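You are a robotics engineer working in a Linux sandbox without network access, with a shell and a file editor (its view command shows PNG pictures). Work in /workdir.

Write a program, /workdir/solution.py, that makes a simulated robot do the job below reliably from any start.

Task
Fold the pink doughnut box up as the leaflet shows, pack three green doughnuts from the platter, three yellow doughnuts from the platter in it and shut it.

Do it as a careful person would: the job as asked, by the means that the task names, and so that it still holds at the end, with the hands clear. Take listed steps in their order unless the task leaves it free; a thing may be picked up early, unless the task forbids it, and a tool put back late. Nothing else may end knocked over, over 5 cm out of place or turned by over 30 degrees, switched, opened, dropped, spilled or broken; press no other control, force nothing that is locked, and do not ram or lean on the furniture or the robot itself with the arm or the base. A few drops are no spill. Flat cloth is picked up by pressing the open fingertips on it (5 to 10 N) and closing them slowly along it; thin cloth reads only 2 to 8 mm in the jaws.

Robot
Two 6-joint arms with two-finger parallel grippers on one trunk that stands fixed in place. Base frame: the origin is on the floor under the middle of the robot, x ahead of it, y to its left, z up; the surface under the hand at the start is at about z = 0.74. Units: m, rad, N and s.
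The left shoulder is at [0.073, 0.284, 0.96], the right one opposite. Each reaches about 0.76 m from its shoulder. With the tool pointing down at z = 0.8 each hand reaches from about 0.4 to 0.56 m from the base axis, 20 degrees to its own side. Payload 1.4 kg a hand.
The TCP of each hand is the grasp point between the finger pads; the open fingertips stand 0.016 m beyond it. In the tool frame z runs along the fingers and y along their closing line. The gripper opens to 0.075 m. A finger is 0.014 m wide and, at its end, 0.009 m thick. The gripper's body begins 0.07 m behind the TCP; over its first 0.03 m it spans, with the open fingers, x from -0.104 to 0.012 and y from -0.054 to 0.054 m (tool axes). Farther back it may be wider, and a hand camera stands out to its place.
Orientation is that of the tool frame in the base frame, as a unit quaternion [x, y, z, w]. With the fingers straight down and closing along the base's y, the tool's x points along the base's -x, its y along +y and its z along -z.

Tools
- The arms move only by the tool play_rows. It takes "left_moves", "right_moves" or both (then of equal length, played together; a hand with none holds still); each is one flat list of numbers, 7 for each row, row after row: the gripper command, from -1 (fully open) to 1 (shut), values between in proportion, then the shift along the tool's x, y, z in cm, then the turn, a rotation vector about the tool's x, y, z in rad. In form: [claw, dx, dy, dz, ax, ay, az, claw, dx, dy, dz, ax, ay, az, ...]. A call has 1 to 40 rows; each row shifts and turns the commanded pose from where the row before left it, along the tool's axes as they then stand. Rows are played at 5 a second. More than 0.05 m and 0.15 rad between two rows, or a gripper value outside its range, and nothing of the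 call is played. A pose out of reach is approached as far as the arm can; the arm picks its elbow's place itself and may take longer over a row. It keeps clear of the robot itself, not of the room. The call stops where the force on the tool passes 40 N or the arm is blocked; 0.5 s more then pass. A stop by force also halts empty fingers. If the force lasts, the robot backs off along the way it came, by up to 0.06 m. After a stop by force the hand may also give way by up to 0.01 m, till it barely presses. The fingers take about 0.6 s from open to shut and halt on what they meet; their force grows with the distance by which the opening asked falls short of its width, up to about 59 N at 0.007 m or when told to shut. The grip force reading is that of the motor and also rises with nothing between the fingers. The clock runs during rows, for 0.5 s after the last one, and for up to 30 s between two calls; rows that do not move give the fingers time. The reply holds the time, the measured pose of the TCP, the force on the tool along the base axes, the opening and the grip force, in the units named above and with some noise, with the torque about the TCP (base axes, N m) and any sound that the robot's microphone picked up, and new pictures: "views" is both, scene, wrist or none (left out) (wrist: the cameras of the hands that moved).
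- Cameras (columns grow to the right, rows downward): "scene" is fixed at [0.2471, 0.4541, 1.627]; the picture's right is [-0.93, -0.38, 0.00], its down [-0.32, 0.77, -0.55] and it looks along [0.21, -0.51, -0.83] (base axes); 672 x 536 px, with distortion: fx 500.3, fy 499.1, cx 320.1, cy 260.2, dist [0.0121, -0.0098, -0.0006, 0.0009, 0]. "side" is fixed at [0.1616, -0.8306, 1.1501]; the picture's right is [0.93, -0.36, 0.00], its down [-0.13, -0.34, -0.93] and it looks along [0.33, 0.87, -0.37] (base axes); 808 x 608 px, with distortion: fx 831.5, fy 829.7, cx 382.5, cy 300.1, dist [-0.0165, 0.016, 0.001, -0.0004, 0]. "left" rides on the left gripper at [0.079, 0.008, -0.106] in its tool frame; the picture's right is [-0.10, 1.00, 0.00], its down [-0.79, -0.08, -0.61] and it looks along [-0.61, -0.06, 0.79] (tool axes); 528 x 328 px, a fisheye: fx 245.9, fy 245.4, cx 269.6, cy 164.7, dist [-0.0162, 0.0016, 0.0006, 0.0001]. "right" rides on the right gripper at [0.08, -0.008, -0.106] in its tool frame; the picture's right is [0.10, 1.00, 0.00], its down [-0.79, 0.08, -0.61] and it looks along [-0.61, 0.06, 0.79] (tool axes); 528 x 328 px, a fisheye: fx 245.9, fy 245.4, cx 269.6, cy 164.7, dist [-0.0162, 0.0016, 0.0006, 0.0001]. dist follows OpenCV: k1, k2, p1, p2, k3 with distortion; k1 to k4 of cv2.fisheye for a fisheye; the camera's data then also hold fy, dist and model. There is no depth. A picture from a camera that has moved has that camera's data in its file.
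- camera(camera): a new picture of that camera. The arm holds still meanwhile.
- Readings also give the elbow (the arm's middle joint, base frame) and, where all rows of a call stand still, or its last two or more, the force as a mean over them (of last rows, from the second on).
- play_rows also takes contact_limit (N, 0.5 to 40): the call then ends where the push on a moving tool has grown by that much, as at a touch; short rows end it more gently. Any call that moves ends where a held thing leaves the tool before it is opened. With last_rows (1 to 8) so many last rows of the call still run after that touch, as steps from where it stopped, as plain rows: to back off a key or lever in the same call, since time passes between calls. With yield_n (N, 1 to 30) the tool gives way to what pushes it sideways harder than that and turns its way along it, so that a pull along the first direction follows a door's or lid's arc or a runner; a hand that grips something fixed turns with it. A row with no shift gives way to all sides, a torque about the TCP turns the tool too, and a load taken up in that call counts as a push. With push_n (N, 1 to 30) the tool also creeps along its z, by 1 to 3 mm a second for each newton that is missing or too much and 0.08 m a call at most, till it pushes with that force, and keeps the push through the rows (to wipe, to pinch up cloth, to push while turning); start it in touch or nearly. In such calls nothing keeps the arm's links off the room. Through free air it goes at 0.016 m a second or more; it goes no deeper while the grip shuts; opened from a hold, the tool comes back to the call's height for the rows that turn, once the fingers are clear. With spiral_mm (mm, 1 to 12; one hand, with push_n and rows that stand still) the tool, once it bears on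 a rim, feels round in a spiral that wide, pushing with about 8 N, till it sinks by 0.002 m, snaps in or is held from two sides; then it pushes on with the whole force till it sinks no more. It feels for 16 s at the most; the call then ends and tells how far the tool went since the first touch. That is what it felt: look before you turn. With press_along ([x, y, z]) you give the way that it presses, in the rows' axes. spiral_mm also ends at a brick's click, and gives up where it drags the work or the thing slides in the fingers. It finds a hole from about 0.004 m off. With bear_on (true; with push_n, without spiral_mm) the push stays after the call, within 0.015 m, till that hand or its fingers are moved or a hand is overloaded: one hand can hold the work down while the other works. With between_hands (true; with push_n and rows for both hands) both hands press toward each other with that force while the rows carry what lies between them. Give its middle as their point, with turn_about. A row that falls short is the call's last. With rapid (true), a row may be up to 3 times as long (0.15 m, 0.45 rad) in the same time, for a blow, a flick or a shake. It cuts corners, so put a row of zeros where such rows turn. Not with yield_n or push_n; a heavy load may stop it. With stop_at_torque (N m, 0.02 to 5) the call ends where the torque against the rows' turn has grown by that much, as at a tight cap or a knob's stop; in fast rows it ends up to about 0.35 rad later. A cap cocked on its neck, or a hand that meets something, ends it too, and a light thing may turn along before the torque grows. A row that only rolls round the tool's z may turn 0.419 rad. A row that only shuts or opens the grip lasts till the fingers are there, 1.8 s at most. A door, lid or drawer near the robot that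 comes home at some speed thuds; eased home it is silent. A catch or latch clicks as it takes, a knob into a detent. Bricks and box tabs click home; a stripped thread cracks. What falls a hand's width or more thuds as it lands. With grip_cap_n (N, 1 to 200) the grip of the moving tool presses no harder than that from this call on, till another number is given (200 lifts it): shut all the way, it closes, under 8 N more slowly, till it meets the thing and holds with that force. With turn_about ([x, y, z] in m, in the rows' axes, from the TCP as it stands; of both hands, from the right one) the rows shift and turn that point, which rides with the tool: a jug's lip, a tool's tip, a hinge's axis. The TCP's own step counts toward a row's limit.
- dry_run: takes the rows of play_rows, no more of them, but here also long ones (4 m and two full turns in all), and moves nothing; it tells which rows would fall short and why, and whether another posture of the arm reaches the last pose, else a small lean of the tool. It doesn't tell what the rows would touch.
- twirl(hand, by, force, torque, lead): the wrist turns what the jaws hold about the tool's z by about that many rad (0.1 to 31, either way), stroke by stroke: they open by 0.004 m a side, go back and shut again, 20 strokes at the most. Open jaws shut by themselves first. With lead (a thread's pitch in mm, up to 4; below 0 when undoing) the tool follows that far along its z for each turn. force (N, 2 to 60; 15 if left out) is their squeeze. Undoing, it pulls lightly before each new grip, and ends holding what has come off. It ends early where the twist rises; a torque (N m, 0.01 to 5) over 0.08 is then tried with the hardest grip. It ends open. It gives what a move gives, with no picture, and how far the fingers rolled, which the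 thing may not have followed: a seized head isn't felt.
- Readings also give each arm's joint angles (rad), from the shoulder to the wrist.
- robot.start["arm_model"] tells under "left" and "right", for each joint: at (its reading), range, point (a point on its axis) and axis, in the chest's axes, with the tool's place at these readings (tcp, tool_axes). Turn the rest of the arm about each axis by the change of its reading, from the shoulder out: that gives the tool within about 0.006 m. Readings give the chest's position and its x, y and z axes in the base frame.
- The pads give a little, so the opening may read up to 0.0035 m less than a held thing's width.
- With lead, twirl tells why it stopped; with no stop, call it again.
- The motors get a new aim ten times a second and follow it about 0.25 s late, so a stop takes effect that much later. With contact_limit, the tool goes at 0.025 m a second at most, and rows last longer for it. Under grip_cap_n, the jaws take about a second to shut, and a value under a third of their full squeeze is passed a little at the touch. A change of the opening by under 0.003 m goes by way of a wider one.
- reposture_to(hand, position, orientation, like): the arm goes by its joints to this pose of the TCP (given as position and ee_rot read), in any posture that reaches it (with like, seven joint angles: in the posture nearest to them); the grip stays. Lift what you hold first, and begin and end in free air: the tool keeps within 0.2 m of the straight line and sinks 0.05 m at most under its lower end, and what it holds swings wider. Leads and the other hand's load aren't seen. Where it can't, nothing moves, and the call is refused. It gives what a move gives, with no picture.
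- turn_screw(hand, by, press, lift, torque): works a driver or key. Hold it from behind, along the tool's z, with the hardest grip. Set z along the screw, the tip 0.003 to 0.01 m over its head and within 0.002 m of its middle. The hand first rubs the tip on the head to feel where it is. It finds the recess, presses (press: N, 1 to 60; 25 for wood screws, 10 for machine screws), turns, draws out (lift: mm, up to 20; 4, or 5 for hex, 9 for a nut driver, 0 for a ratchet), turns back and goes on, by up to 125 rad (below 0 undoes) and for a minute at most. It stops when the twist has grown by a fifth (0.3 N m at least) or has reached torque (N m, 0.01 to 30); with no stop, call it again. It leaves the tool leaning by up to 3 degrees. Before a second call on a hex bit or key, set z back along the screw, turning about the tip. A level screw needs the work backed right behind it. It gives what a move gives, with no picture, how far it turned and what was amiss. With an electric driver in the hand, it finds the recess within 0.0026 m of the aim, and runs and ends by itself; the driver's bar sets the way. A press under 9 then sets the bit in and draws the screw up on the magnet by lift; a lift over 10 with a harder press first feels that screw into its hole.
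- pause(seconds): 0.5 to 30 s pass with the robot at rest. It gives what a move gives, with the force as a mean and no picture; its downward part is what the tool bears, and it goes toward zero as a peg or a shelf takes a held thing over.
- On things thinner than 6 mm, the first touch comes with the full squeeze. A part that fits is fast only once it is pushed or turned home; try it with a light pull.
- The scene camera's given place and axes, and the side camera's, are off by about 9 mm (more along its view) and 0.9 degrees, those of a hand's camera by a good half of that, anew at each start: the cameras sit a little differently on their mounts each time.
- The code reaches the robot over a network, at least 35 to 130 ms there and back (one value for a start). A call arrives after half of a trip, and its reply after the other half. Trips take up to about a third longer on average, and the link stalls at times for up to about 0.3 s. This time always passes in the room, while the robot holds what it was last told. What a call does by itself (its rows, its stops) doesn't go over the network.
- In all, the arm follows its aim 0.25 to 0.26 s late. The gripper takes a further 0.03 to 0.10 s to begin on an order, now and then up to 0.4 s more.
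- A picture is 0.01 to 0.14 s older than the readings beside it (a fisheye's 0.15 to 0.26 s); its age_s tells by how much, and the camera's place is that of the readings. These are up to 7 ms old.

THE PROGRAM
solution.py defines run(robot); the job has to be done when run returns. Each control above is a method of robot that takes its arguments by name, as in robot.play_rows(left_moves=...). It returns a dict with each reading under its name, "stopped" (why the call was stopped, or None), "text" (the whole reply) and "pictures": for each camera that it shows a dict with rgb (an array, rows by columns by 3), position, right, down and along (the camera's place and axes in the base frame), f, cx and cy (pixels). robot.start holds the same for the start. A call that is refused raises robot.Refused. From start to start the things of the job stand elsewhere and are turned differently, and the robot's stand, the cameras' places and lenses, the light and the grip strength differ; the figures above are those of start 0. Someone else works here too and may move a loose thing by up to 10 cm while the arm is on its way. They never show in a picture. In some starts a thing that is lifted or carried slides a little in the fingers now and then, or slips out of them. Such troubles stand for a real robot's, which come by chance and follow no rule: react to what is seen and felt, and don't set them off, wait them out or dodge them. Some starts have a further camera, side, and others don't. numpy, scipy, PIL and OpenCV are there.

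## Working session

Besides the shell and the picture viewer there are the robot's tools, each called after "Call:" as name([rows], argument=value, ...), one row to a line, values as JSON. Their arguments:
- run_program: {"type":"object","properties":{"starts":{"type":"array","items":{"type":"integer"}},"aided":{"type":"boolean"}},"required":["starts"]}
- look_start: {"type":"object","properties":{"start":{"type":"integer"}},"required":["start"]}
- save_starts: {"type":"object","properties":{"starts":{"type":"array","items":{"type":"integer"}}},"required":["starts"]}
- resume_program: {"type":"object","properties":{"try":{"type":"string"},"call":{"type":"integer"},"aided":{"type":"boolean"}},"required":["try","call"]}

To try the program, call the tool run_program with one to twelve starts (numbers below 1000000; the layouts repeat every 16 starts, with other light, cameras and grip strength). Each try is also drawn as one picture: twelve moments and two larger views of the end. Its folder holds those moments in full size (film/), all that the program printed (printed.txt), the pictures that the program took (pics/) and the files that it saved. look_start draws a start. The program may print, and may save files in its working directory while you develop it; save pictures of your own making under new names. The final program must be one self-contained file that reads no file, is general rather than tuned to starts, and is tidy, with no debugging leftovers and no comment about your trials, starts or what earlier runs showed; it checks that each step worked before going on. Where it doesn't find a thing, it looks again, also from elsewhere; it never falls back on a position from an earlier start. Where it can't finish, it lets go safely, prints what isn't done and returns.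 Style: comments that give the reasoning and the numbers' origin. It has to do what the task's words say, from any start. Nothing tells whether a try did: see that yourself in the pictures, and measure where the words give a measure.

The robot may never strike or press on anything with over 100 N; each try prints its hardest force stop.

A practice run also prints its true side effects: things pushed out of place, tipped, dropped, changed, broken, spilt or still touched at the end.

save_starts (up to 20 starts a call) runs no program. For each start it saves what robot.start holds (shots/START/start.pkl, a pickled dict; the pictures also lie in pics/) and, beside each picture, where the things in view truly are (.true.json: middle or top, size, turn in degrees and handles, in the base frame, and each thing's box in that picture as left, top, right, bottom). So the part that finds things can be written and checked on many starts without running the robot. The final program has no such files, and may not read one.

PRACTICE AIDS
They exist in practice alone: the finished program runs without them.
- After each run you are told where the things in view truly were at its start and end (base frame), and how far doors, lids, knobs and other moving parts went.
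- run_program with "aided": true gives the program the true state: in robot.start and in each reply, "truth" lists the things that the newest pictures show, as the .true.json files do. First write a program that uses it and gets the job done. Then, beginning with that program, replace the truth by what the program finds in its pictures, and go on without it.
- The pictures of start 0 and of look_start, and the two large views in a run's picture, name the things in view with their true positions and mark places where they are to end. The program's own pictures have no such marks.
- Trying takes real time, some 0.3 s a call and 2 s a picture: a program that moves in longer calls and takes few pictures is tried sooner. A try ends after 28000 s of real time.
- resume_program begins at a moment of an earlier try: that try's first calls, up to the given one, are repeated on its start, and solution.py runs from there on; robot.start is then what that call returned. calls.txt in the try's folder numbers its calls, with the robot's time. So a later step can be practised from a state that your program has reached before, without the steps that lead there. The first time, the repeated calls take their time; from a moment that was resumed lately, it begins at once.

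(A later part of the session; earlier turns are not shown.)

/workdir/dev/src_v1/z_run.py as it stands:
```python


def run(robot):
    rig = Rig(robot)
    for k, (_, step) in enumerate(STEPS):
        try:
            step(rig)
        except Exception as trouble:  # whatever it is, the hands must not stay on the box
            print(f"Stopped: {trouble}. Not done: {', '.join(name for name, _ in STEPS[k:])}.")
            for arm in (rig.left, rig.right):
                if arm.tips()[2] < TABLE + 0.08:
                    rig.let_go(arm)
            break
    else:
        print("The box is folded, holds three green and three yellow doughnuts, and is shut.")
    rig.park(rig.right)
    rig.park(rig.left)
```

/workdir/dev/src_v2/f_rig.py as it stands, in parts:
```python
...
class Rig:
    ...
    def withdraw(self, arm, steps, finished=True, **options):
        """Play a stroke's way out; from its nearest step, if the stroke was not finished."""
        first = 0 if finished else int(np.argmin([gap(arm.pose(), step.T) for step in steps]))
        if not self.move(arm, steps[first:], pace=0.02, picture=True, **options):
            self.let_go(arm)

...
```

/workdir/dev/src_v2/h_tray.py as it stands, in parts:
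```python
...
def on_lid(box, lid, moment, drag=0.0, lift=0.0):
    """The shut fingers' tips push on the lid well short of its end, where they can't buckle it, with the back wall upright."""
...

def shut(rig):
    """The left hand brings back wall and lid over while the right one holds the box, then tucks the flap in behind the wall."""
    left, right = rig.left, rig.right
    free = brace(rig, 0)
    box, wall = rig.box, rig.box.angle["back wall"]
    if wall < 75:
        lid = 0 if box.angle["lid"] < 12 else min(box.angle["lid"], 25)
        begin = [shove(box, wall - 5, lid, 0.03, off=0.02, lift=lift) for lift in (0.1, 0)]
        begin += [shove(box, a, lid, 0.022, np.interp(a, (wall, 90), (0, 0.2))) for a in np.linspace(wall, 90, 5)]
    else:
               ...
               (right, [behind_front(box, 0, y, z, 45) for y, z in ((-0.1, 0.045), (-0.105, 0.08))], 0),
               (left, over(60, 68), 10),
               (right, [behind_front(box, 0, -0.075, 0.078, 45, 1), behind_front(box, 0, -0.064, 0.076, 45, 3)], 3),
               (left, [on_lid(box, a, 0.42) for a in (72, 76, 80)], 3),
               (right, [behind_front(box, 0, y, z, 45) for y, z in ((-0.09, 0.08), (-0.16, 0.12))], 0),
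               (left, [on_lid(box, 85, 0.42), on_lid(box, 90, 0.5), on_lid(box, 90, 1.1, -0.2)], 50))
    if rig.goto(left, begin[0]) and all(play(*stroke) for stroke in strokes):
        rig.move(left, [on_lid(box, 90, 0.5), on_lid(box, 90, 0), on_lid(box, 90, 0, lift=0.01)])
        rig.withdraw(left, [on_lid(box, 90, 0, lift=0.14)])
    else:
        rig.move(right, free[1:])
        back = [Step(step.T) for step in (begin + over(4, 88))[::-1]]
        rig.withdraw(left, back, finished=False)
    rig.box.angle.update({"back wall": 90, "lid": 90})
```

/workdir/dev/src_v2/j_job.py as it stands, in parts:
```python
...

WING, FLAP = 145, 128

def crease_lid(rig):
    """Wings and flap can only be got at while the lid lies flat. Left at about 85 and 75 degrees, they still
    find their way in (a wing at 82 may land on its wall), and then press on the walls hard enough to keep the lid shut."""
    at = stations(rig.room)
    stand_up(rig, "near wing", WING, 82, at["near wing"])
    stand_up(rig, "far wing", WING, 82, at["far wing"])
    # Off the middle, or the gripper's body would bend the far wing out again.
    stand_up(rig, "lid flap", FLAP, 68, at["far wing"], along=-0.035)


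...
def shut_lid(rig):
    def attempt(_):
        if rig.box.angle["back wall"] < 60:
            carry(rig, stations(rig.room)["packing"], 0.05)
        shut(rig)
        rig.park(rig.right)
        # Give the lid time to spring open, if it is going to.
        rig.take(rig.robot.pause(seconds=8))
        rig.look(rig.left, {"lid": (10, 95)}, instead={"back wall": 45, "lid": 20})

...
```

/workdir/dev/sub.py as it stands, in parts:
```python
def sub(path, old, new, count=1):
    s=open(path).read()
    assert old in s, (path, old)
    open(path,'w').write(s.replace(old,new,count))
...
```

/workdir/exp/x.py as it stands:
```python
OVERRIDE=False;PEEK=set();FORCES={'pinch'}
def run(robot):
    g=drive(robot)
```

```bash
cd /workdir; grep -h -B4 -A1 "the force on" runs/100_*/log.txt | cut -c1-110 | head -70; cat src/i_pack.py src/z_run.py
```

```text
      f 142 play 4 0 L [ 0 -1 12] R [2 0 0] [316,397,757]
      f 143 play 7 0 L [-2  1 18] R [1 1 0] [318,396,756]
      f 144 play 1 0 L [-4  0 18] R [2 0 1] [319,396,756]
      f 145 play 18 0 L [1 0 0] R [0 0 0] [342,394,759]
  TXT 145 stopped in row 18 (left hand): the force on the tool passed its l
    145 pinch l[-101,222,9] e[0,0,0] F[0,0,0] w0.0 box[-2,2,33]
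--
  79 carry  at[370,190,-10] fs=89
  TXT 95 stopped in row 1 (right hand): the held thing left the tool; the 
    95 roll l[-4,43,8] e[0,0,0] F[0,0,0] w0.1 box[2,-6,-16] fw=90 iw=109 wt=70 nfe=90 ffe=90 ns=90
  TXT 98 heard: click, click
  TXT 98 stopped in row 6 (right hand): the force on the tool passed its l
    98 latch r[1,-80,8] e[0,0,0] F[0,0,0] w9.5 box[2,-7,-16] ask9.0 sq5 89.6/80.3/99.7
--
  TXT 112 stopped in row 1 (right hand): the held thing left the tool; the 
  TXT 113 stopped in row 2 (right hand): the held thing left the tool; the 
  TXT 119 stopped in row 7 (right hand): the held thing left the tool; the 
  TXT 120 stopped in row 4 (right hand): the held thing left the tool; the 
  TXT 124 stopped in row 2 (right hand): the force on the tool passed its l
    124 latch r[-2,-80,7] e[0,0,0] F[0,0,0] w13.8 box[9,-4,2] ask8.0 sq0 89.5/80.0/99.0
--
      f 31 play 34 0 L [0 0 1] R [0 1 0] [360,149,818]
      f 32 play 4 0 L [ 0 -1  1] R [0 0 0] [358,148,766]
      f 33 play 4 0 L [-1  0 12] R [0 0 0] [355,148,758]
      f 34 play 7 0 L [0 0 1] R [-1  0  0] [357,151,761]
  TXT 34 stopped in row 7 (left hand): the force on the tool passed its li
    34 pinch l[-127,20,4] e[0,0,0] F[0,0,0] w65.8 box[0,1,2]
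--
      f 188 play 32 0 L [-1  0  0] R [0 0 0] [372,388,816]
      f 189 play 4 0 L [0 0 2] R [ 1 -1  0] [373,390,765]
      f 190 play 4 0 L [ 0  0 10] R [ 0  1 -1] [372,391,756]
      f 191 play 7 0 L [0 0 0] R [0 0 1] [373,386,759]
  TXT 191 stopped in row 7 (left hand): the force on the tool passed its li
    191 pinch l[-122,215,3] e[0,0,0] F[0,0,0] w52.4 box[-1,-2,14]
--
    look 42 0.74 off[7,1,-7]
      f 43 play 4 0 L [-1  0  0] R [1 0 0] [511,283,761]
      f 44 play 4 0 L [ 0 -1 12] R [ 0  0 -1] [511,282,755]
      f 45 play 7 0 L [1 0 1] R [ 0 -1  0] [508,284,758]
  TXT 45 stopped in row 7 (left hand): the force on the tool passed its li
    45 pinch l[123,0,6] e[0,0,0] F[0,0,0] w66.2 box[-9,0,7]
--
  TXT 105 stopped in row 8 (right hand): the held thing left the tool; the 
  TXT 108 stopped in row 4 (right hand): the held thing left the tool; the 
  TXT 110 stopped in row 1 (right hand): the held thing left the tool; the 
  TXT 117 stopped in row 7 (right hand): the held thing left the tool; the 
  TXT 121 stopped in row 2 (right hand): the force on the tool passed its l
    121 latch r[-2,-80,9] e[0,0,0] F[0,0,0] w13.8 box[3,-7,4] ask8.0 sq0 89.5/78.8/100.2
--
      f 20 play 22 0 L [0 0 0] R [2 0 0] [279,290,813]
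      f 21 play 4 0 L [0 0 2] R [ 1 -1  0] [278,291,760]
      f 22 play 4 0 L [ 0  0 14] R [1 0 1] [277,292,755]
      f 23 play 7 0 L [0 1 1] R [0 0 0] [278,288,758]
  TXT 23 stopped in row 7 (left hand): the force on the tool passed its li
    23 pinch l[-130,-4,6] e[0,0,0] F[0,0,0] w60.1 box[-1,0,0]


# ----------------------------------------------------------------------------- packing
# Two rows of three, clear of the wings and the flap that come down along the walls. The corners come first:
# they are the hardest to get the fingers into.

SLOTS = [(0.065, 0.035), (-0.065, 0.035), (0.065, -0.031), (-0.065, -0.031), (0, 0.035), (0, -0.031)]
WANTED = {"green": 3, "yellow": 3}
GRIP = (0, 0, 0.009)  # of the tool, at a doughnut's middle: the pads then hold it at its widest


def over_doughnut(place, R, lift, width=None):
    return Step(placed(place + lift * UP, R, GRIP), width)


def packed(rig):
    """The doughnuts that lie inside the walls."""
    return [d for d in rig.doughnuts if (np.abs(apply(inv(rig.box.T), d.place)[:2]) < (0.109, 0.075)).all()]


def missing(among):
    return {colour: count - sum(d.colour == colour for d in among) for colour, count in WANTED.items()}


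def survey(rig):
    """Look for the doughnuts to the right of the box, and farther afield till all are found."""
    def attempt(k):
        arm, x, y = spots[k]
        rig.park(rig.left if arm is rig.right else rig.right)
        rig.goto(arm, rig.lookout(arm, np.array([x, y, 0]), 60 if arm is rig.right else -60, 0.21), picture=True)
        rig.see_doughnuts(rig.view(arm))

    x, y = rig.box.place[:2]
    u, v = (x - 0.02, y - 0.34) if rig.room.platter is None else rig.room.platter[:2, 3]
    spots = [(rig.right, u, v + shift) for shift in (-0.06, 0.05, 0.16, -0.17)] + [(rig.left, x, y + shift) for shift in (0, -0.1, 0.1)]
    until(lambda: max(missing(rig.doughnuts).values()) <= 0, attempt, len(spots), "not all doughnuts were found")


def holds(rig, arm, place, width, pitch, others):
    """The best way to stand round a doughnut at that place with the hand so pitched: (clearance, orientation) or None."""
    hand, ways = hand_points(width), []
    for yaw in range(-180, 180, 15):
        T = placed(place, hand_down(yaw, pitch, yaw), GRIP)
        # The robot keeps the wrist, 0.16 m behind the fingers, 0.225 m or more before its body's axis.
        if apply(T, (0, 0, -0.16))[0] > 0.225 and all(gap(T, other) > 0.05 for other in rig.failed_grips):
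            points = apply(T, hand)
            # A finger on the other side of the rim would grip the platter too.
            rim = rig.room.inside_rim(points[points[:, 2] < place[2] + 0.004]) * np.sign(rig.room.inside_rim(place))
            gaps = [rig.box.clearance(points[points[:, 2] > place[2]]).min(), rim.min()]
            ways.append((min(gaps + [d.clearance(points).min() for d in others]), T[:3, :3]))
    for clearance, R in sorted(ways, key=lambda way: -way[0])[:14]:
        if arm.margin([over_doughnut(place, R, lift) for lift in (0, 0.075)]) > 0.04:
            return clearance, R
    return None


def free_slot(rig, others):
    """The first slot that is not taken, shifted a little away from doughnuts that crowd it."""
    grid = np.stack(np.meshgrid(np.linspace(-0.07, 0.07, 71), np.linspace(-0.034, 0.042, 39), [MIDDLE]), -1).reshape(-1, 3)
    room = np.min([np.linalg.norm(apply(rig.box.T, grid) - d.place, axis=1) for d in others] + [np.ones(len(grid))], axis=0)
    for allowed in (0.012, 1):
        for slot in SLOTS:
            off = np.linalg.norm(grid[:, :2] - slot, axis=1) + 10 * np.maximum(0, 0.06 - room)
            if off.min() < allowed and room[off.argmin()] > 0.055:
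                return grid[off.argmin()]
    return None


def plan_move(rig):
    """Which arm takes which doughnut to which slot, with what pitch and orientation of the hand at its place."""
    inside = packed(rig)
    lacking = missing(inside)
    loose = [d for d in rig.doughnuts if d not in inside and lacking[d.colour] > 0]
    slot = free_slot(rig, inside)
    if slot is None:
        # One lies across two slots: put that right first.
        loose = [max(inside, key=lambda d: np.linalg.norm(apply(inv(rig.box.T), d.place)[:2] - SLOTS, axis=1).min())]
        slot = free_slot(rig, [d for d in inside if d not in loose])
        if slot is None:
            raise Failed("the doughnuts in the box leave no room")
    # The colours go in as they are listed, and of each the doughnut that is hardest for the right arm to reach goes first.
    due = next((colour for colour, count in lacking.items() if count > 0), None)
    loose.sort(key=lambda d: (d.colour != due, -np.linalg.norm(d.place - rig.right.points[0])))
    plans = []
    for arm in (rig.right, rig.left):
        # The hand must lean alike at both ends, or the doughnut would be set down askew.
        for pitch in (0, 10, 20, 30):
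            there = holds(rig, arm, apply(rig.box.T, slot), 0.064, pitch, [d for d in inside if d not in loose])
            for d in loose if there else ():
                here = holds(rig, arm, d.place, 0.07, pitch, [other for other in rig.doughnuts if other is not d])
                if here:
                    worth = min(here[0], there[0], 0.004) - pitch * 1e-5 - 0.007 * (d.colour != due)
                    plans.append((worth, arm, d, slot, pitch, here[1]))
                    if here[0] > 0.002:
                        break
        # The left arm is calibrated less well over the platter, so it only stands in.
        if plans and max(plan[0] for plan in plans) > -0.012:
            break
    if not plans:
        raise Failed("a doughnut is out of reach")
    return max(plans, key=lambda plan: plan[0])[1:]


def pick_up(rig, arm, doughnut, R):
    """Returns the place it was taken from, or None."""
    rig.goto(arm, over_doughnut(doughnut.place, R, 0.075, 0.07), picture=True)
    rig.see_doughnuts(rig.view(arm))
    near = [d for d in rig.doughnuts if d.colour == doughnut.colour and np.linalg.norm(d.place - doughnut.place) < 0.015]
    if not near:
        raise Again
    place = near[0].place
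    done = rig.move(arm, [over_doughnut(place, R, 0.03)], pace=0.02) and rig.move(arm, [over_doughnut(place, R, 0)], pace=0.008, rest=1)
    # 6 N hold it without denting it.
    if done and rig.move(arm, [over_doughnut(place, R, 0, 0)], rest=6, grip_cap_n=6) and arm.holds_doughnut():
        rig.doughnuts.remove(near[0])
        rig.move(arm, [over_doughnut(place, R, 0.075)], pace=0.02)
        return place
    rig.failed_grips.append(over_doughnut(place, R, 0).T)
    return None


def over_slot(rig, arm, slot, pitch):
    """Carry the doughnut over its slot, wherever the box now is. Returns place and orientation, or None."""
    for _ in range(3):
        way = holds(rig, arm, apply(rig.box.T, slot), 0.064, pitch, packed(rig))
        if way is None or not arm.holds_doughnut():
            break
        with suppress(Again):
            rig.approach(arm, over_doughnut(apply(rig.box.T, slot), way[1], 0.075, 0))
            return apply(rig.box.T, slot), way[1]
    return None


def pack_one(rig):
    arm, doughnut, slot, pitch, R = plan_move(rig)
    rig.park(rig.left if arm is rig.right else rig.right)
    origin = pick_up(rig, arm, doughnut, R)
    if origin is not None:
        goal = over_slot(rig, arm, slot, pitch)
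        if goal is None and arm.holds_doughnut():
            goal = origin, R
            rig.goto(arm, over_doughnut(*goal, 0.075, 0))
        if arm.holds_doughnut() and rig.move(arm, [over_doughnut(*goal, 0.06), over_doughnut(*goal, 0.025)]):
            rig.move(arm, [over_doughnut(*goal, -0.001)], pace=0.006, rest=1)
    T = arm.pose()
    rig.move(arm, [Step(T, 0.064)], rest=3, grip_cap_n=200)
    rig.move(arm, [Step(pose((0, 0, max(0.0, rig.box.z + 0.1 - T[2, 3]))) @ T)], pace=0.015, picture=True)
    rig.see_doughnuts(rig.view(arm))


def pack(rig):
    def attempt(_):
        station = stations(rig.room)["packing"]
        if gap(rig.box.T, on_table(*station, rig.box.z)) > (0.05 if packed(rig) else 0.015):
            rig.park(rig.right)
            carry(rig, station)
        survey(rig)
        if not done():
            pack_one(rig)

    def done():
        return max(missing(packed(rig)).values()) <= 0

    until(done, attempt, 20, "not all doughnuts are in the box")


def run(robot):
    rig = Rig(robot)
    for k, (_, step) in enumerate(STEPS):
        try:
            carry_out(rig, step)
        except Exception as trouble:  # whatever it is, the hands must not stay on the box
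            print(f"Stopped: {trouble}. Not done: {', '.join(name for name, _ in STEPS[k:])}.")
            break
    else:
        print("The box is folded, holds three green and three yellow doughnuts, and is shut.")
    hands_off(rig)
```

```bash
cd /workdir; cat > /tmp/e.py <<'E'
import sys
sys.path.insert(0,'dev')
from sub import *
sub('src/j_job.py','WING, FLAP = 145, 128','WING, FLAP = 148, 128')
sub('src/j_job.py','''Left at about 85 and 75 degrees, they still
    find their way in (a wing at 82 may land on its wall), and then press on the walls hard enough to keep the lid shut."""''','''A wing must stand within about 4 degrees of its wall,
    or it lands on it. The flap is left at 75 degrees: it then presses on the front wall hard enough to keep the lid shut."""''')
sub('src/j_job.py','"near wing", WING, 82,','"near wing", WING, 84,')
sub('src/j_job.py','"far wing", WING, 82,','"far wing", WING, 84,')
sub('src/j_job.py','''instead={"back wall": 45, "lid": 20})''','''instead=AJAR if rig.box.angle["lid"] > 60 else SHUT)''')
sub('src/h_tray.py','''def shut(rig):
''','''SHUT = {"back wall": 90, "lid": 90}
AJAR = {"back wall": 45, "lid": 20}  # what the creases keep if the lid is held up half way


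def shut(rig):
''')
sub('src/h_tray.py','''        rig.withdraw(left, [on_lid(box, 90, 0, lift=0.14)])
''','''        rig.withdraw(left, [on_lid(box, 90, 0, lift=0.14)])
        rig.box.angle.update(SHUT)
''')
sub('src/h_tray.py','''        rig.withdraw(left, back, finished=False)
    rig.box.angle.update({"back wall": 90, "lid": 90})''','''        rig.withdraw(left, back, finished=False)
        rig.box.angle.update(AJAR)''')
E
python3 /tmp/e.py; sed -i "s/FORCES={'pinch'}/FORCES=set()/" exp/x.py; ./build.sh exp/x.py; (python3 dev/mock3.py 0 | tail -3) & (python3 dev/mock3.py 15 | tail -3); wait
```

```text
ALL DONE
ALL DONE
```

Call:
run_program(starts=[345,346,347,348,349,350,351,352,353,354,355,360], aided=true)

```text
start 345: the program ran to its end; ended at 1254 s after 322 calls; force stops 0; side effects: none; picture: runs/101_start345/film.png
truly, at the start (base frame, m): pink doughnut box middle [0.399, 0.183, 0.741], turned 3.0 degrees; green doughnut middle [0.341, -0.255, 0.755], turned -73.0 degrees; pink doughnut box inside top [0.399, 0.184, 0.743], turned 3.0 degrees; green doughnut middle [0.288, -0.158, 0.755], turned 74.0 degrees; green doughnut middle [0.437, -0.201, 0.755], turned -2.0 degrees; yellow doughnut middle [0.266, -0.233, 0.755], turned 145.0 degrees; yellow doughnut middle [0.416, -0.276, 0.755], turned 69.0 degrees; yellow doughnut middle [0.363, -0.18, 0.755], turned -144.0 degrees; pink doughnut box left front ear middle [0.27, 0.069, 0.741], turned to -0.0 degrees (shut 90.0, open 0.0); platter middle [0.352, -0.217, 0.746], turned -106.0 degrees; pink doughnut box wall top middle [0.405, 0.049, 0.741], turned to -0.0 degrees (shut 90.0, open 0.0); pink doughnut box inner wall middle [0.406, 0.021, 0.741], turned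 to -0.0 degrees (shut 90.0, open 0.0); pink doughnut box front wall middle [0.404, 0.076, 0.741], turned to -0.0 degrees (shut 90.0, open 0.0); pink doughnut box left side middle [0.265, 0.176, 0.741], turned to 0.0 degrees (shut 90.0, open 0.0); pink doughnut box left back ear middle [0.26, 0.282, 0.741], turned to 0.0 degrees (shut 90.0, open 0.0); pink doughnut box right front ear middle [0.537, 0.081, 0.741], turned to -0.0 degrees (shut 90.0, open 0.0)
truly, at the end (base frame, m): pink doughnut box middle [0.357, 0.068, 0.741], turned 1.0 degrees; green doughnut middle [0.417, 0.098, 0.754], turned 89.0 degrees; pink doughnut box inside top [0.356, 0.069, 0.743], turned 1.0 degrees; green doughnut middle [0.286, 0.103, 0.754], turned -136.0 degrees; green doughnut middle [0.415, 0.042, 0.754], turned 85.0 degrees; yellow doughnut middle [0.29, 0.035, 0.754], turned 7.0 degrees; yellow doughnut middle [0.361, 0.1, 0.754], turned 124.0 degrees; yellow doughnut middle [0.36, 0.037, 0.754], turned 158.0 degrees; platter middle [0.35, -0.216, 0.746], turned -107.0 degrees; purple t-shirt middle [0.375, -0.523, 0.77]; washing basket middle [0.37, -0.515, 0.762], turned -90.0 degrees; pink doughnut box wall top middle [0.358, -0.011, 0.791], turned to 81.7 degrees (shut 90.0, open 0.0); pink doughnut box left front ear middle [0.278, -0.012, 0.766], turned to 89.6 degrees (shut 90.0, open 0.0); pink doughnut box front wall middle [0.358, -0.014, 0.766], turned to 89.5 degrees (shut 90.0, open 0.0); pink doughnut box inner wall middle [0.358, -0.007, 0.767], turned to 97.4 degrees (shut 90.0, open 0.0); pink doughnut box left back ear middle [0.274, 0.145, 0.766], turned to 89.4 degrees (shut 90.0, open 0.0)
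truly, parts that move: pink doughnut box left front ear turns from 90 (shut) to 0 (open) degrees: -0 at the start, -30.7 to 145 on the way, 89.6 at the end; pink doughnut box wall top turns from 90 (shut) to 0 (open) degrees: -0 at the start, -0 to 98 on the way, 81.7 at the end; pink doughnut box inner wall turns from 90 (shut) to 0 (open) degrees: -0 at the start, -0 to 109.1 on the way, 97.4 at the end; pink doughnut box front wall turns from 90 (shut) to 0 (open) degrees: -0 at the start, -0 to 90.7 on the way, 89.5 at the end; pink doughnut box left side turns from 90 (shut) to 0 (open) degrees: 0 at the start, 0 to 148.8 on the way, 88.8 at the end; pink doughnut box left back ear turns from 90 (shut) to 0 (open) degrees: 0 at the start, -31.2 to 143.8 on the way, 89.4 at the end; pink doughnut box right front ear turns from 90 (shut) to 0 (open) degrees: -0 at the start, -43.4 to 135.6 on the way, 89.6 at the end; pink doughnut box left lid wing turns from 90 (shut) to 0 (open) degrees: 0 at the start, 0 to 146.7 on the way, 87.8 at the end
ALL DONE

start 346: the program ran to its end; ended at 1269 s after 336 calls; force stops 1, the hardest at 40 N; side effects: none; picture: runs/101_start346/film.png
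truly, at the start (base frame, m): pink doughnut box middle [0.44, 0.125, 0.741], turned 3.0 degrees; green doughnut middle [0.447, -0.273, 0.755], turned -73.0 degrees; pink doughnut box inside top [0.44, 0.127, 0.743], turned 3.0 degrees; green doughnut middle [0.393, -0.176, 0.755], turned 74.0 degrees; green doughnut middle [0.543, -0.218, 0.755], turned -2.0 degrees; yellow doughnut middle [0.372, -0.252, 0.755], turned 145.0 degrees; yellow doughnut middle [0.468, -0.197, 0.755], turned -144.0 degrees; yellow doughnut middle [0.522, -0.294, 0.755], turned 69.0 degrees; pink doughnut box left front ear middle [0.313, 0.01, 0.741], turned to -0.0 degrees (shut 90.0, open 0.0); pink doughnut box left side middle [0.307, 0.118, 0.741], turned to 0.0 degrees (shut 90.0, open 0.0); platter middle [0.458, -0.235, 0.746], turned -106.0 degrees; pink doughnut box front wall middle [0.447, 0.019, 0.741], turned to -0.0 degrees (shut 90.0, open 0.0); pink doughnut box wall top middle [0.448, -0.009, 0.741], turned to -0.0 degrees (shut 90.0, open 0.0); pink doughnut box left back ear middle [0.301, 0.223, 0.741], turned to 0.0 degrees (shut 90.0, open 0.0); pink doughnut box inner wall middle [0.45, -0.036, 0.741], turned to -0.0 degrees (shut 90.0, open 0.0); pink doughnut box back wall middle [0.434, 0.231, 0.741], turned to -0.0 degrees (shut 90.0, open 0.0)
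truly, at the end (base frame, m): pink doughnut box middle [0.355, 0.063, 0.741], turned 1.0 degrees; green doughnut middle [0.414, 0.097, 0.754], turned 90.0 degrees; pink doughnut box inside top [0.355, 0.065, 0.743], turned 1.0 degrees; green doughnut middle [0.278, 0.102, 0.754], turned 135.0 degrees; green doughnut middle [0.418, 0.04, 0.754], turned 89.0 degrees; yellow doughnut middle [0.286, 0.028, 0.754], turned -3.0 degrees; yellow doughnut middle [0.35, 0.096, 0.754], turned 129.0 degrees; yellow doughnut middle [0.363, 0.036, 0.754], turned 86.0 degrees; platter middle [0.458, -0.235, 0.746], turned -106.0 degrees; purple t-shirt middle [0.425, -0.573, 0.77]; washing basket middle [0.42, -0.565, 0.762], turned -90.0 degrees; pink doughnut box wall top middle [0.356, -0.016, 0.791], turned to 81.1 degrees (shut 90.0, open 0.0); pink doughnut box left front ear middle [0.276, -0.017, 0.766], turned to 89.6 degrees (shut 90.0, open 0.0); pink doughnut box front wall middle [0.356, -0.019, 0.766], turned to 89.5 degrees (shut 90.0, open 0.0); pink doughnut box inner wall middle [0.356, -0.012, 0.768], turned to 98.0 degrees (shut 90.0, open 0.0); pink doughnut box left back ear middle [0.273, 0.14, 0.766], turned to 89.4 degrees (shut 90.0, open 0.0)
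truly, parts that move: pink doughnut box left front ear turns from 90 (shut) to 0 (open) degrees: -0 at the start, -29.8 to 140.5 on the way, 89.6 at the end; pink doughnut box left side turns from 90 (shut) to 0 (open) degrees: 0 at the start, 0 to 148.6 on the way, 88.8 at the end; pink doughnut box front wall turns from 90 (shut) to 0 (open) degrees: -0 at the start, -0 to 91.2 on the way, 89.5 at the end; pink doughnut box wall top turns from 90 (shut) to 0 (open) degrees: -0 at the start, -0 to 97.5 on the way, 81.1 at the end; pink doughnut box left back ear turns from 90 (shut) to 0 (open) degrees: 0 at the start, -30.3 to 145 on the way, 89.4 at the end; pink doughnut box inner wall turns from 90 (shut) to 0 (open) degrees: -0 at the start, -0 to 109 on the way, 98 at the end; pink doughnut box back wall turns from 90 (shut) to 0 (open) degrees: -0 at the start, -1.6 to 90.5 on the way, 90.5 at the end; pink doughnut box left lid wing turns from 90 (shut) to 0 (open) degrees: 0 at the start, 0 to 146.8 on the way, 87.8 at the end
ALL DONE

start 347: the program ran to its end; ended at 1338 s after 360 calls; force stops 2, the hardest at 40 N; side effects: none; picture: runs/101_start347/film.png
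truly, at the start (base frame, m): pink doughnut box middle [0.334, 0.189, 0.741], turned 0.0 degrees; green doughnut middle [0.349, -0.064, 0.755], turned 123.0 degrees; pink doughnut box inside top [0.334, 0.191, 0.743], turned 0.0 degrees; green doughnut middle [0.426, -0.142, 0.755], turned -90.0 degrees; green doughnut middle [0.27, -0.142, 0.755], turned -166.0 degrees; yellow doughnut middle [0.271, -0.064, 0.755], turned -95.0 degrees; yellow doughnut middle [0.348, -0.142, 0.755], turned 52.0 degrees; yellow doughnut middle [0.427, -0.064, 0.755], turned -19.0 degrees; platter middle [0.348, -0.103, 0.746], turned 90.0 degrees; pink doughnut box front wall middle [0.334, 0.083, 0.741], turned to -0.0 degrees (shut 90.0, open 0.0); pink doughnut box back wall middle [0.334, 0.295, 0.741], turned to -0.0 degrees (shut 90.0, open 0.0); pink doughnut box right side middle [0.468, 0.189, 0.741], turned to 0.0 degrees (shut 90.0, open 0.0); pink doughnut box wall top middle [0.334, 0.055, 0.741], turned to -0.0 degrees (shut 90.0, open 0.0); pink doughnut box inner wall middle [0.334, 0.028, 0.741], turned to -0.0 degrees (shut 90.0, open 0.0); pink doughnut box left side middle [0.2, 0.189, 0.741], turned to 0.0 degrees (shut 90.0, open 0.0); pink doughnut box right front ear middle [0.467, 0.081, 0.741], turned to -0.0 degrees (shut 90.0, open 0.0)
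truly, at the end (base frame, m): pink doughnut box middle [0.349, 0.089, 0.741], turned -2.0 degrees; green doughnut middle [0.41, 0.12, 0.754], turned -17.0 degrees; pink doughnut box inside top [0.349, 0.09, 0.743], turned -2.0 degrees; green doughnut middle [0.281, 0.128, 0.754], turned 135.0 degrees; green doughnut middle [0.409, 0.06, 0.754], turned 13.0 degrees; yellow doughnut middle [0.282, 0.06, 0.754], turned 70.0 degrees; yellow doughnut middle [0.352, 0.117, 0.754], turned -70.0 degrees; yellow doughnut middle [0.35, 0.057, 0.754], turned -3.0 degrees; purple t-shirt middle [0.325, -0.473, 0.77]; washing basket middle [0.32, -0.465, 0.762], turned -90.0 degrees; platter middle [0.347, -0.104, 0.746], turned 90.0 degrees; pink doughnut box left back ear middle [0.271, 0.171, 0.766], turned to 89.4 degrees (shut 90.0, open 0.0); pink doughnut box back wall middle [0.353, 0.171, 0.766], turned to 87.3 degrees (shut 90.0, open 0.0); pink doughnut box wall top middle [0.346, 0.01, 0.791], turned to 79.7 degrees (shut 90.0, open 0.0); pink doughnut box left front ear middle [0.266, 0.014, 0.766], turned to 89.6 degrees (shut 90.0, open 0.0); pink doughnut box right back ear middle [0.434, 0.164, 0.766], turned to 89.4 degrees (shut 90.0, open 0.0)
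truly, parts that move: pink doughnut box front wall turns from 90 (shut) to 0 (open) degrees: -0 at the start, -0.1 to 90.9 on the way, 89.5 at the end; pink doughnut box back wall turns from 90 (shut) to 0 (open) degrees: -0 at the start, -1.5 to 90.5 on the way, 87.3 at the end; pink doughnut box right side turns from 90 (shut) to 0 (open) degrees: 0 at the start, 0 to 151.6 on the way, 89 at the end; pink doughnut box wall top turns from 90 (shut) to 0 (open) degrees: -0 at the start, -0 to 97.7 on the way, 79.7 at the end; pink doughnut box inner wall turns from 90 (shut) to 0 (open) degrees: -0 at the start, -0 to 110.6 on the way, 99.4 at the end; pink doughnut box left side turns from 90 (shut) to 0 (open) degrees: 0 at the start, 0 to 149.5 on the way, 88.7 at the end; pink doughnut box right front ear turns from 90 (shut) to 0 (open) degrees: -0 at the start, -42.7 to 137.1 on the way, 89.6 at the end; pink doughnut box left back ear turns from 90 (shut) to 0 (open) degrees: 0 at the start, -34.4 to 143.7 on the way, 89.4 at the end
ALL DONE

start 348: the program ran to its end; ended at 1218 s after 322 calls; force stops 2, the hardest at 40 N; side effects: none; picture: runs/101_start348/film.png
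truly, at the start (base frame, m): pink doughnut box middle [0.399, 0.234, 0.741], turned -7.0 degrees; green doughnut middle [0.421, -0.053, 0.755], turned 114.0 degrees; pink doughnut box inside top [0.399, 0.236, 0.743], turned -7.0 degrees; green doughnut middle [0.448, -0.207, 0.755], turned -170.0 degrees; green doughnut middle [0.511, -0.116, 0.755], turned 43.0 degrees; yellow doughnut middle [0.525, -0.193, 0.755], turned -99.0 degrees; yellow doughnut middle [0.435, -0.13, 0.755], turned -28.0 degrees; yellow doughnut middle [0.498, -0.04, 0.755], turned -175.0 degrees; pink doughnut box left front ear middle [0.254, 0.143, 0.741], turned to -0.0 degrees (shut 90.0, open 0.0); pink doughnut box front wall middle [0.386, 0.129, 0.741], turned to -0.0 degrees (shut 90.0, open 0.0); pink doughnut box wall top middle [0.383, 0.101, 0.741], turned to -0.0 degrees (shut 90.0, open 0.0); pink doughnut box inner wall middle [0.38, 0.074, 0.741], turned to -0.0 degrees (shut 90.0, open 0.0); purple t-shirt middle [0.375, -0.473, 0.77]; pink doughnut box left side middle [0.266, 0.25, 0.741], turned to 0.0 degrees (shut 90.0, open 0.0); washing basket middle [0.37, -0.465, 0.762], turned -90.0 degrees; pink doughnut box right front ear middle [0.519, 0.112, 0.741], turned to -0.0 degrees (shut 90.0, open 0.0)
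truly, at the end (base frame, m): pink doughnut box middle [0.341, 0.123, 0.741], turned -2.0 degrees; green doughnut middle [0.41, 0.158, 0.754], turned 29.0 degrees; pink doughnut box inside top [0.341, 0.125, 0.743], turned -2.0 degrees; green doughnut middle [0.284, 0.153, 0.754], turned 101.0 degrees; green doughnut middle [0.406, 0.096, 0.754], turned 176.0 degrees; yellow doughnut middle [0.274, 0.094, 0.754], turned 91.0 degrees; yellow doughnut middle [0.351, 0.158, 0.754], turned -130.0 degrees; yellow doughnut middle [0.333, 0.09, 0.754], turned 2.0 degrees; purple t-shirt middle [0.375, -0.473, 0.77]; washing basket middle [0.37, -0.465, 0.762], turned -90.0 degrees; pink doughnut box left back ear middle [0.262, 0.204, 0.766], turned to 89.4 degrees (shut 90.0, open 0.0); pink doughnut box back wall middle [0.344, 0.206, 0.766], turned to 87.3 degrees (shut 90.0, open 0.0); platter middle [0.473, -0.123, 0.746], turned 10.0 degrees; pink doughnut box lid middle [0.342, 0.13, 0.792], turned to 91.9 degrees (shut 90.0, open 0.0); pink doughnut box left lid wing middle [0.236, 0.13, 0.773], turned to 87.8 degrees (shut 90.0, open 0.0); pink doughnut box left side middle [0.232, 0.126, 0.766], turned to 89.5 degrees (shut 90.0, open 0.0)
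truly, parts that move: pink doughnut box left front ear turns from 90 (shut) to 0 (open) degrees: -0 at the start, -30.8 to 142.3 on the way, 89.6 at the end; pink doughnut box front wall turns from 90 (shut) to 0 (open) degrees: -0 at the start, -0 to 91.2 on the way, 89.5 at the end; pink doughnut box wall top turns from 90 (shut) to 0 (open) degrees: -0 at the start, -0 to 97.7 on the way, 80 at the end; pink doughnut box inner wall turns from 90 (shut) to 0 (open) degrees: -0 at the start, -0 to 107.8 on the way, 99 at the end; pink doughnut box left side turns from 90 (shut) to 0 (open) degrees: 0 at the start, 0 to 148.8 on the way, 89.5 at the end; pink doughnut box right front ear turns from 90 (shut) to 0 (open) degrees: -0 at the start, -42.4 to 138.6 on the way, 89.6 at the end; pink doughnut box left back ear turns from 90 (shut) to 0 (open) degrees: 0 at the start, -31.3 to 144.6 on the way, 89.4 at the end; pink doughnut box back wall turns from 90 (shut) to 0 (open) degrees: -0 at the start, -1.6 to 90.5 on the way, 87.3 at the end
ALL DONE

start 349: the program ran to its end; ended at 1136 s after 296 calls; force stops 2, the hardest at 40 N; side effects: none; picture: runs/101_start349/film.png
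truly, at the start (base frame, m): pink doughnut box middle [0.398, 0.18, 0.741], turned 34.0 degrees; green doughnut middle [0.357, -0.176, 0.755], turned -53.0 degrees; pink doughnut box inside top [0.397, 0.182, 0.743], turned 34.0 degrees; green doughnut middle [0.274, -0.103, 0.755], turned 94.0 degrees; green doughnut middle [0.43, -0.093, 0.755], turned 18.0 degrees; yellow doughnut middle [0.352, -0.098, 0.755], turned -124.0 degrees; yellow doughnut middle [0.435, -0.171, 0.755], turned 89.0 degrees; yellow doughnut middle [0.279, -0.181, 0.755], turned 165.0 degrees; pink doughnut box left side middle [0.287, 0.106, 0.741], turned to 0.0 degrees (shut 90.0, open 0.0); pink doughnut box left front ear middle [0.347, 0.017, 0.741], turned to -0.0 degrees (shut 90.0, open 0.0); platter middle [0.355, -0.137, 0.746], turned -86.0 degrees; pink doughnut box front wall middle [0.457, 0.092, 0.741], turned to -0.0 degrees (shut 90.0, open 0.0); pink doughnut box wall top middle [0.473, 0.069, 0.741], turned to -0.0 degrees (shut 90.0, open 0.0); pink doughnut box left back ear middle [0.228, 0.194, 0.741], turned to 0.0 degrees (shut 90.0, open 0.0); pink doughnut box inner wall middle [0.488, 0.046, 0.741], turned to -0.0 degrees (shut 90.0, open 0.0); pink doughnut box back wall middle [0.338, 0.268, 0.741], turned to -0.0 degrees (shut 90.0, open 0.0)
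truly, at the end (base frame, m): pink doughnut box middle [0.356, 0.056, 0.741], turned 3.0 degrees; green doughnut middle [0.417, 0.09, 0.754], turned -81.0 degrees; pink doughnut box inside top [0.356, 0.058, 0.743], turned 3.0 degrees; green doughnut middle [0.282, 0.094, 0.754], turned -129.0 degrees; green doughnut middle [0.417, 0.033, 0.754], turned -86.0 degrees; yellow doughnut middle [0.289, 0.02, 0.754], turned 1.0 degrees; yellow doughnut middle [0.351, 0.09, 0.754], turned -60.0 degrees; yellow doughnut middle [0.362, 0.028, 0.754], turned 74.0 degrees; purple t-shirt middle [0.375, -0.523, 0.77]; washing basket middle [0.37, -0.515, 0.762], turned -90.0 degrees; platter middle [0.355, -0.137, 0.746], turned -86.0 degrees; pink doughnut box left front ear middle [0.28, -0.027, 0.766], turned to 89.6 degrees (shut 90.0, open 0.0); pink doughnut box wall top middle [0.36, -0.023, 0.791], turned to 79.8 degrees (shut 90.0, open 0.0); pink doughnut box front wall middle [0.36, -0.026, 0.766], turned to 89.5 degrees (shut 90.0, open 0.0); pink doughnut box inner wall middle [0.36, -0.019, 0.768], turned to 99.2 degrees (shut 90.0, open 0.0); pink doughnut box lid flap middle [0.36, -0.014, 0.772], turned to 87.6 degrees (shut 90.0, open 0.0)
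truly, parts that move: pink doughnut box left side turns from 90 (shut) to 0 (open) degrees: 0 at the start, 0 to 149.3 on the way, 89 at the end; pink doughnut box left front ear turns from 90 (shut) to 0 (open) degrees: -0 at the start, -33.3 to 144.9 on the way, 89.6 at the end; pink doughnut box front wall turns from 90 (shut) to 0 (open) degrees: -0 at the start, -0 to 90.7 on the way, 89.5 at the end; pink doughnut box wall top turns from 90 (shut) to 0 (open) degrees: -0 at the start, -0 to 97.7 on the way, 79.8 at the end; pink doughnut box left back ear turns from 90 (shut) to 0 (open) degrees: 0 at the start, -33.8 to 143.1 on the way, 84.8 at the end; pink doughnut box inner wall turns from 90 (shut) to 0 (open) degrees: -0 at the start, -0 to 110.6 on the way, 99.2 at the end; pink doughnut box back wall turns from 90 (shut) to 0 (open) degrees: -0 at the start, -1.7 to 90.5 on the way, 90.5 at the end; pink doughnut box lid turns from 90 (shut) to 0 (open) degrees: -0 at the start, -0.6 to 92 on the way, 91.9 at the end
ALL DONE

start 350: the program ran to its end; ended at 1262 s after 325 calls; force stops 1, the hardest at 40 N; side effects: none; picture: runs/101_start350/film.png
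truly, at the start (base frame, m): pink doughnut box middle [0.449, 0.243, 0.741], turned -5.0 degrees; green doughnut middle [0.445, -0.131, 0.755], turned -69.0 degrees; pink doughnut box inside top [0.449, 0.245, 0.743], turned -5.0 degrees; green doughnut middle [0.385, -0.039, 0.755], turned 78.0 degrees; green doughnut middle [0.537, -0.07, 0.755], turned 2.0 degrees; yellow doughnut middle [0.522, -0.147, 0.755], turned 73.0 degrees; yellow doughnut middle [0.369, -0.115, 0.755], turned 149.0 degrees; yellow doughnut middle [0.461, -0.055, 0.755], turned -140.0 degrees; pink doughnut box left front ear middle [0.307, 0.148, 0.741], turned to -0.0 degrees (shut 90.0, open 0.0); platter middle [0.453, -0.093, 0.746], turned -102.0 degrees; pink doughnut box left side middle [0.316, 0.255, 0.741], turned to 0.0 degrees (shut 90.0, open 0.0); pink doughnut box wall top middle [0.437, 0.11, 0.741], turned to -0.0 degrees (shut 90.0, open 0.0); pink doughnut box front wall middle [0.44, 0.138, 0.741], turned to -0.0 degrees (shut 90.0, open 0.0); pink doughnut box inner wall middle [0.435, 0.083, 0.741], turned to -0.0 degrees (shut 90.0, open 0.0); pink doughnut box left back ear middle [0.326, 0.361, 0.741], turned to 0.0 degrees (shut 90.0, open 0.0); pink doughnut box right front ear middle [0.573, 0.125, 0.741], turned to -0.0 degrees (shut 90.0, open 0.0)
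truly, at the end (base frame, m): pink doughnut box middle [0.364, 0.097, 0.741], turned -1.0 degrees; green doughnut middle [0.429, 0.139, 0.754], turned 14.0 degrees; pink doughnut box inside top [0.364, 0.099, 0.743], turned -1.0 degrees; green doughnut middle [0.296, 0.136, 0.754], turned 139.0 degrees; green doughnut middle [0.426, 0.073, 0.754], turned 106.0 degrees; yellow doughnut middle [0.296, 0.067, 0.754], turned -1.0 degrees; yellow doughnut middle [0.366, 0.128, 0.754], turned 144.0 degrees; yellow doughnut middle [0.366, 0.067, 0.754], turned 74.0 degrees; purple t-shirt middle [0.425, -0.473, 0.77]; washing basket middle [0.42, -0.465, 0.762], turned -90.0 degrees; pink doughnut box left back ear middle [0.283, 0.176, 0.766], turned to 89.4 degrees (shut 90.0, open 0.0); platter middle [0.453, -0.094, 0.746], turned -102.0 degrees; pink doughnut box back wall middle [0.365, 0.18, 0.766], turned to 87.3 degrees (shut 90.0, open 0.0); pink doughnut box wall top middle [0.364, 0.019, 0.791], turned to 80.0 degrees (shut 90.0, open 0.0); pink doughnut box left front ear middle [0.284, 0.019, 0.766], turned to 89.6 degrees (shut 90.0, open 0.0); pink doughnut box right back ear middle [0.447, 0.175, 0.766], turned to 89.4 degrees (shut 90.0, open 0.0)
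truly, parts that move: pink doughnut box left front ear turns from 90 (shut) to 0 (open) degrees: -0 at the start, -31.2 to 145.1 on the way, 89.6 at the end; pink doughnut box left side turns from 90 (shut) to 0 (open) degrees: 0 at the start, 0 to 148.9 on the way, 88.9 at the end; pink doughnut box wall top turns from 90 (shut) to 0 (open) degrees: -0 at the start, -0 to 97.8 on the way, 80 at the end; pink doughnut box front wall turns from 90 (shut) to 0 (open) degrees: -0 at the start, -0 to 90.7 on the way, 89.5 at the end; pink doughnut box inner wall turns from 90 (shut) to 0 (open) degrees: -0 at the start, -0 to 110.8 on the way, 99.1 at the end; pink doughnut box left back ear turns from 90 (shut) to 0 (open) degrees: 0 at the start, -31.7 to 144.6 on the way, 89.4 at the end; pink doughnut box right front ear turns from 90 (shut) to 0 (open) degrees: -0 at the start, -42.8 to 137.7 on the way, 89.6 at the end; pink doughnut box left lid wing turns from 90 (shut) to 0 (open) degrees: 0 at the start, 0 to 147.4 on the way, 87.8 at the end
ALL DONE

start 351: the program ran to its end; ended at 1194 s after 304 calls; force stops 0; side effects: none; picture: runs/101_start351/film.png
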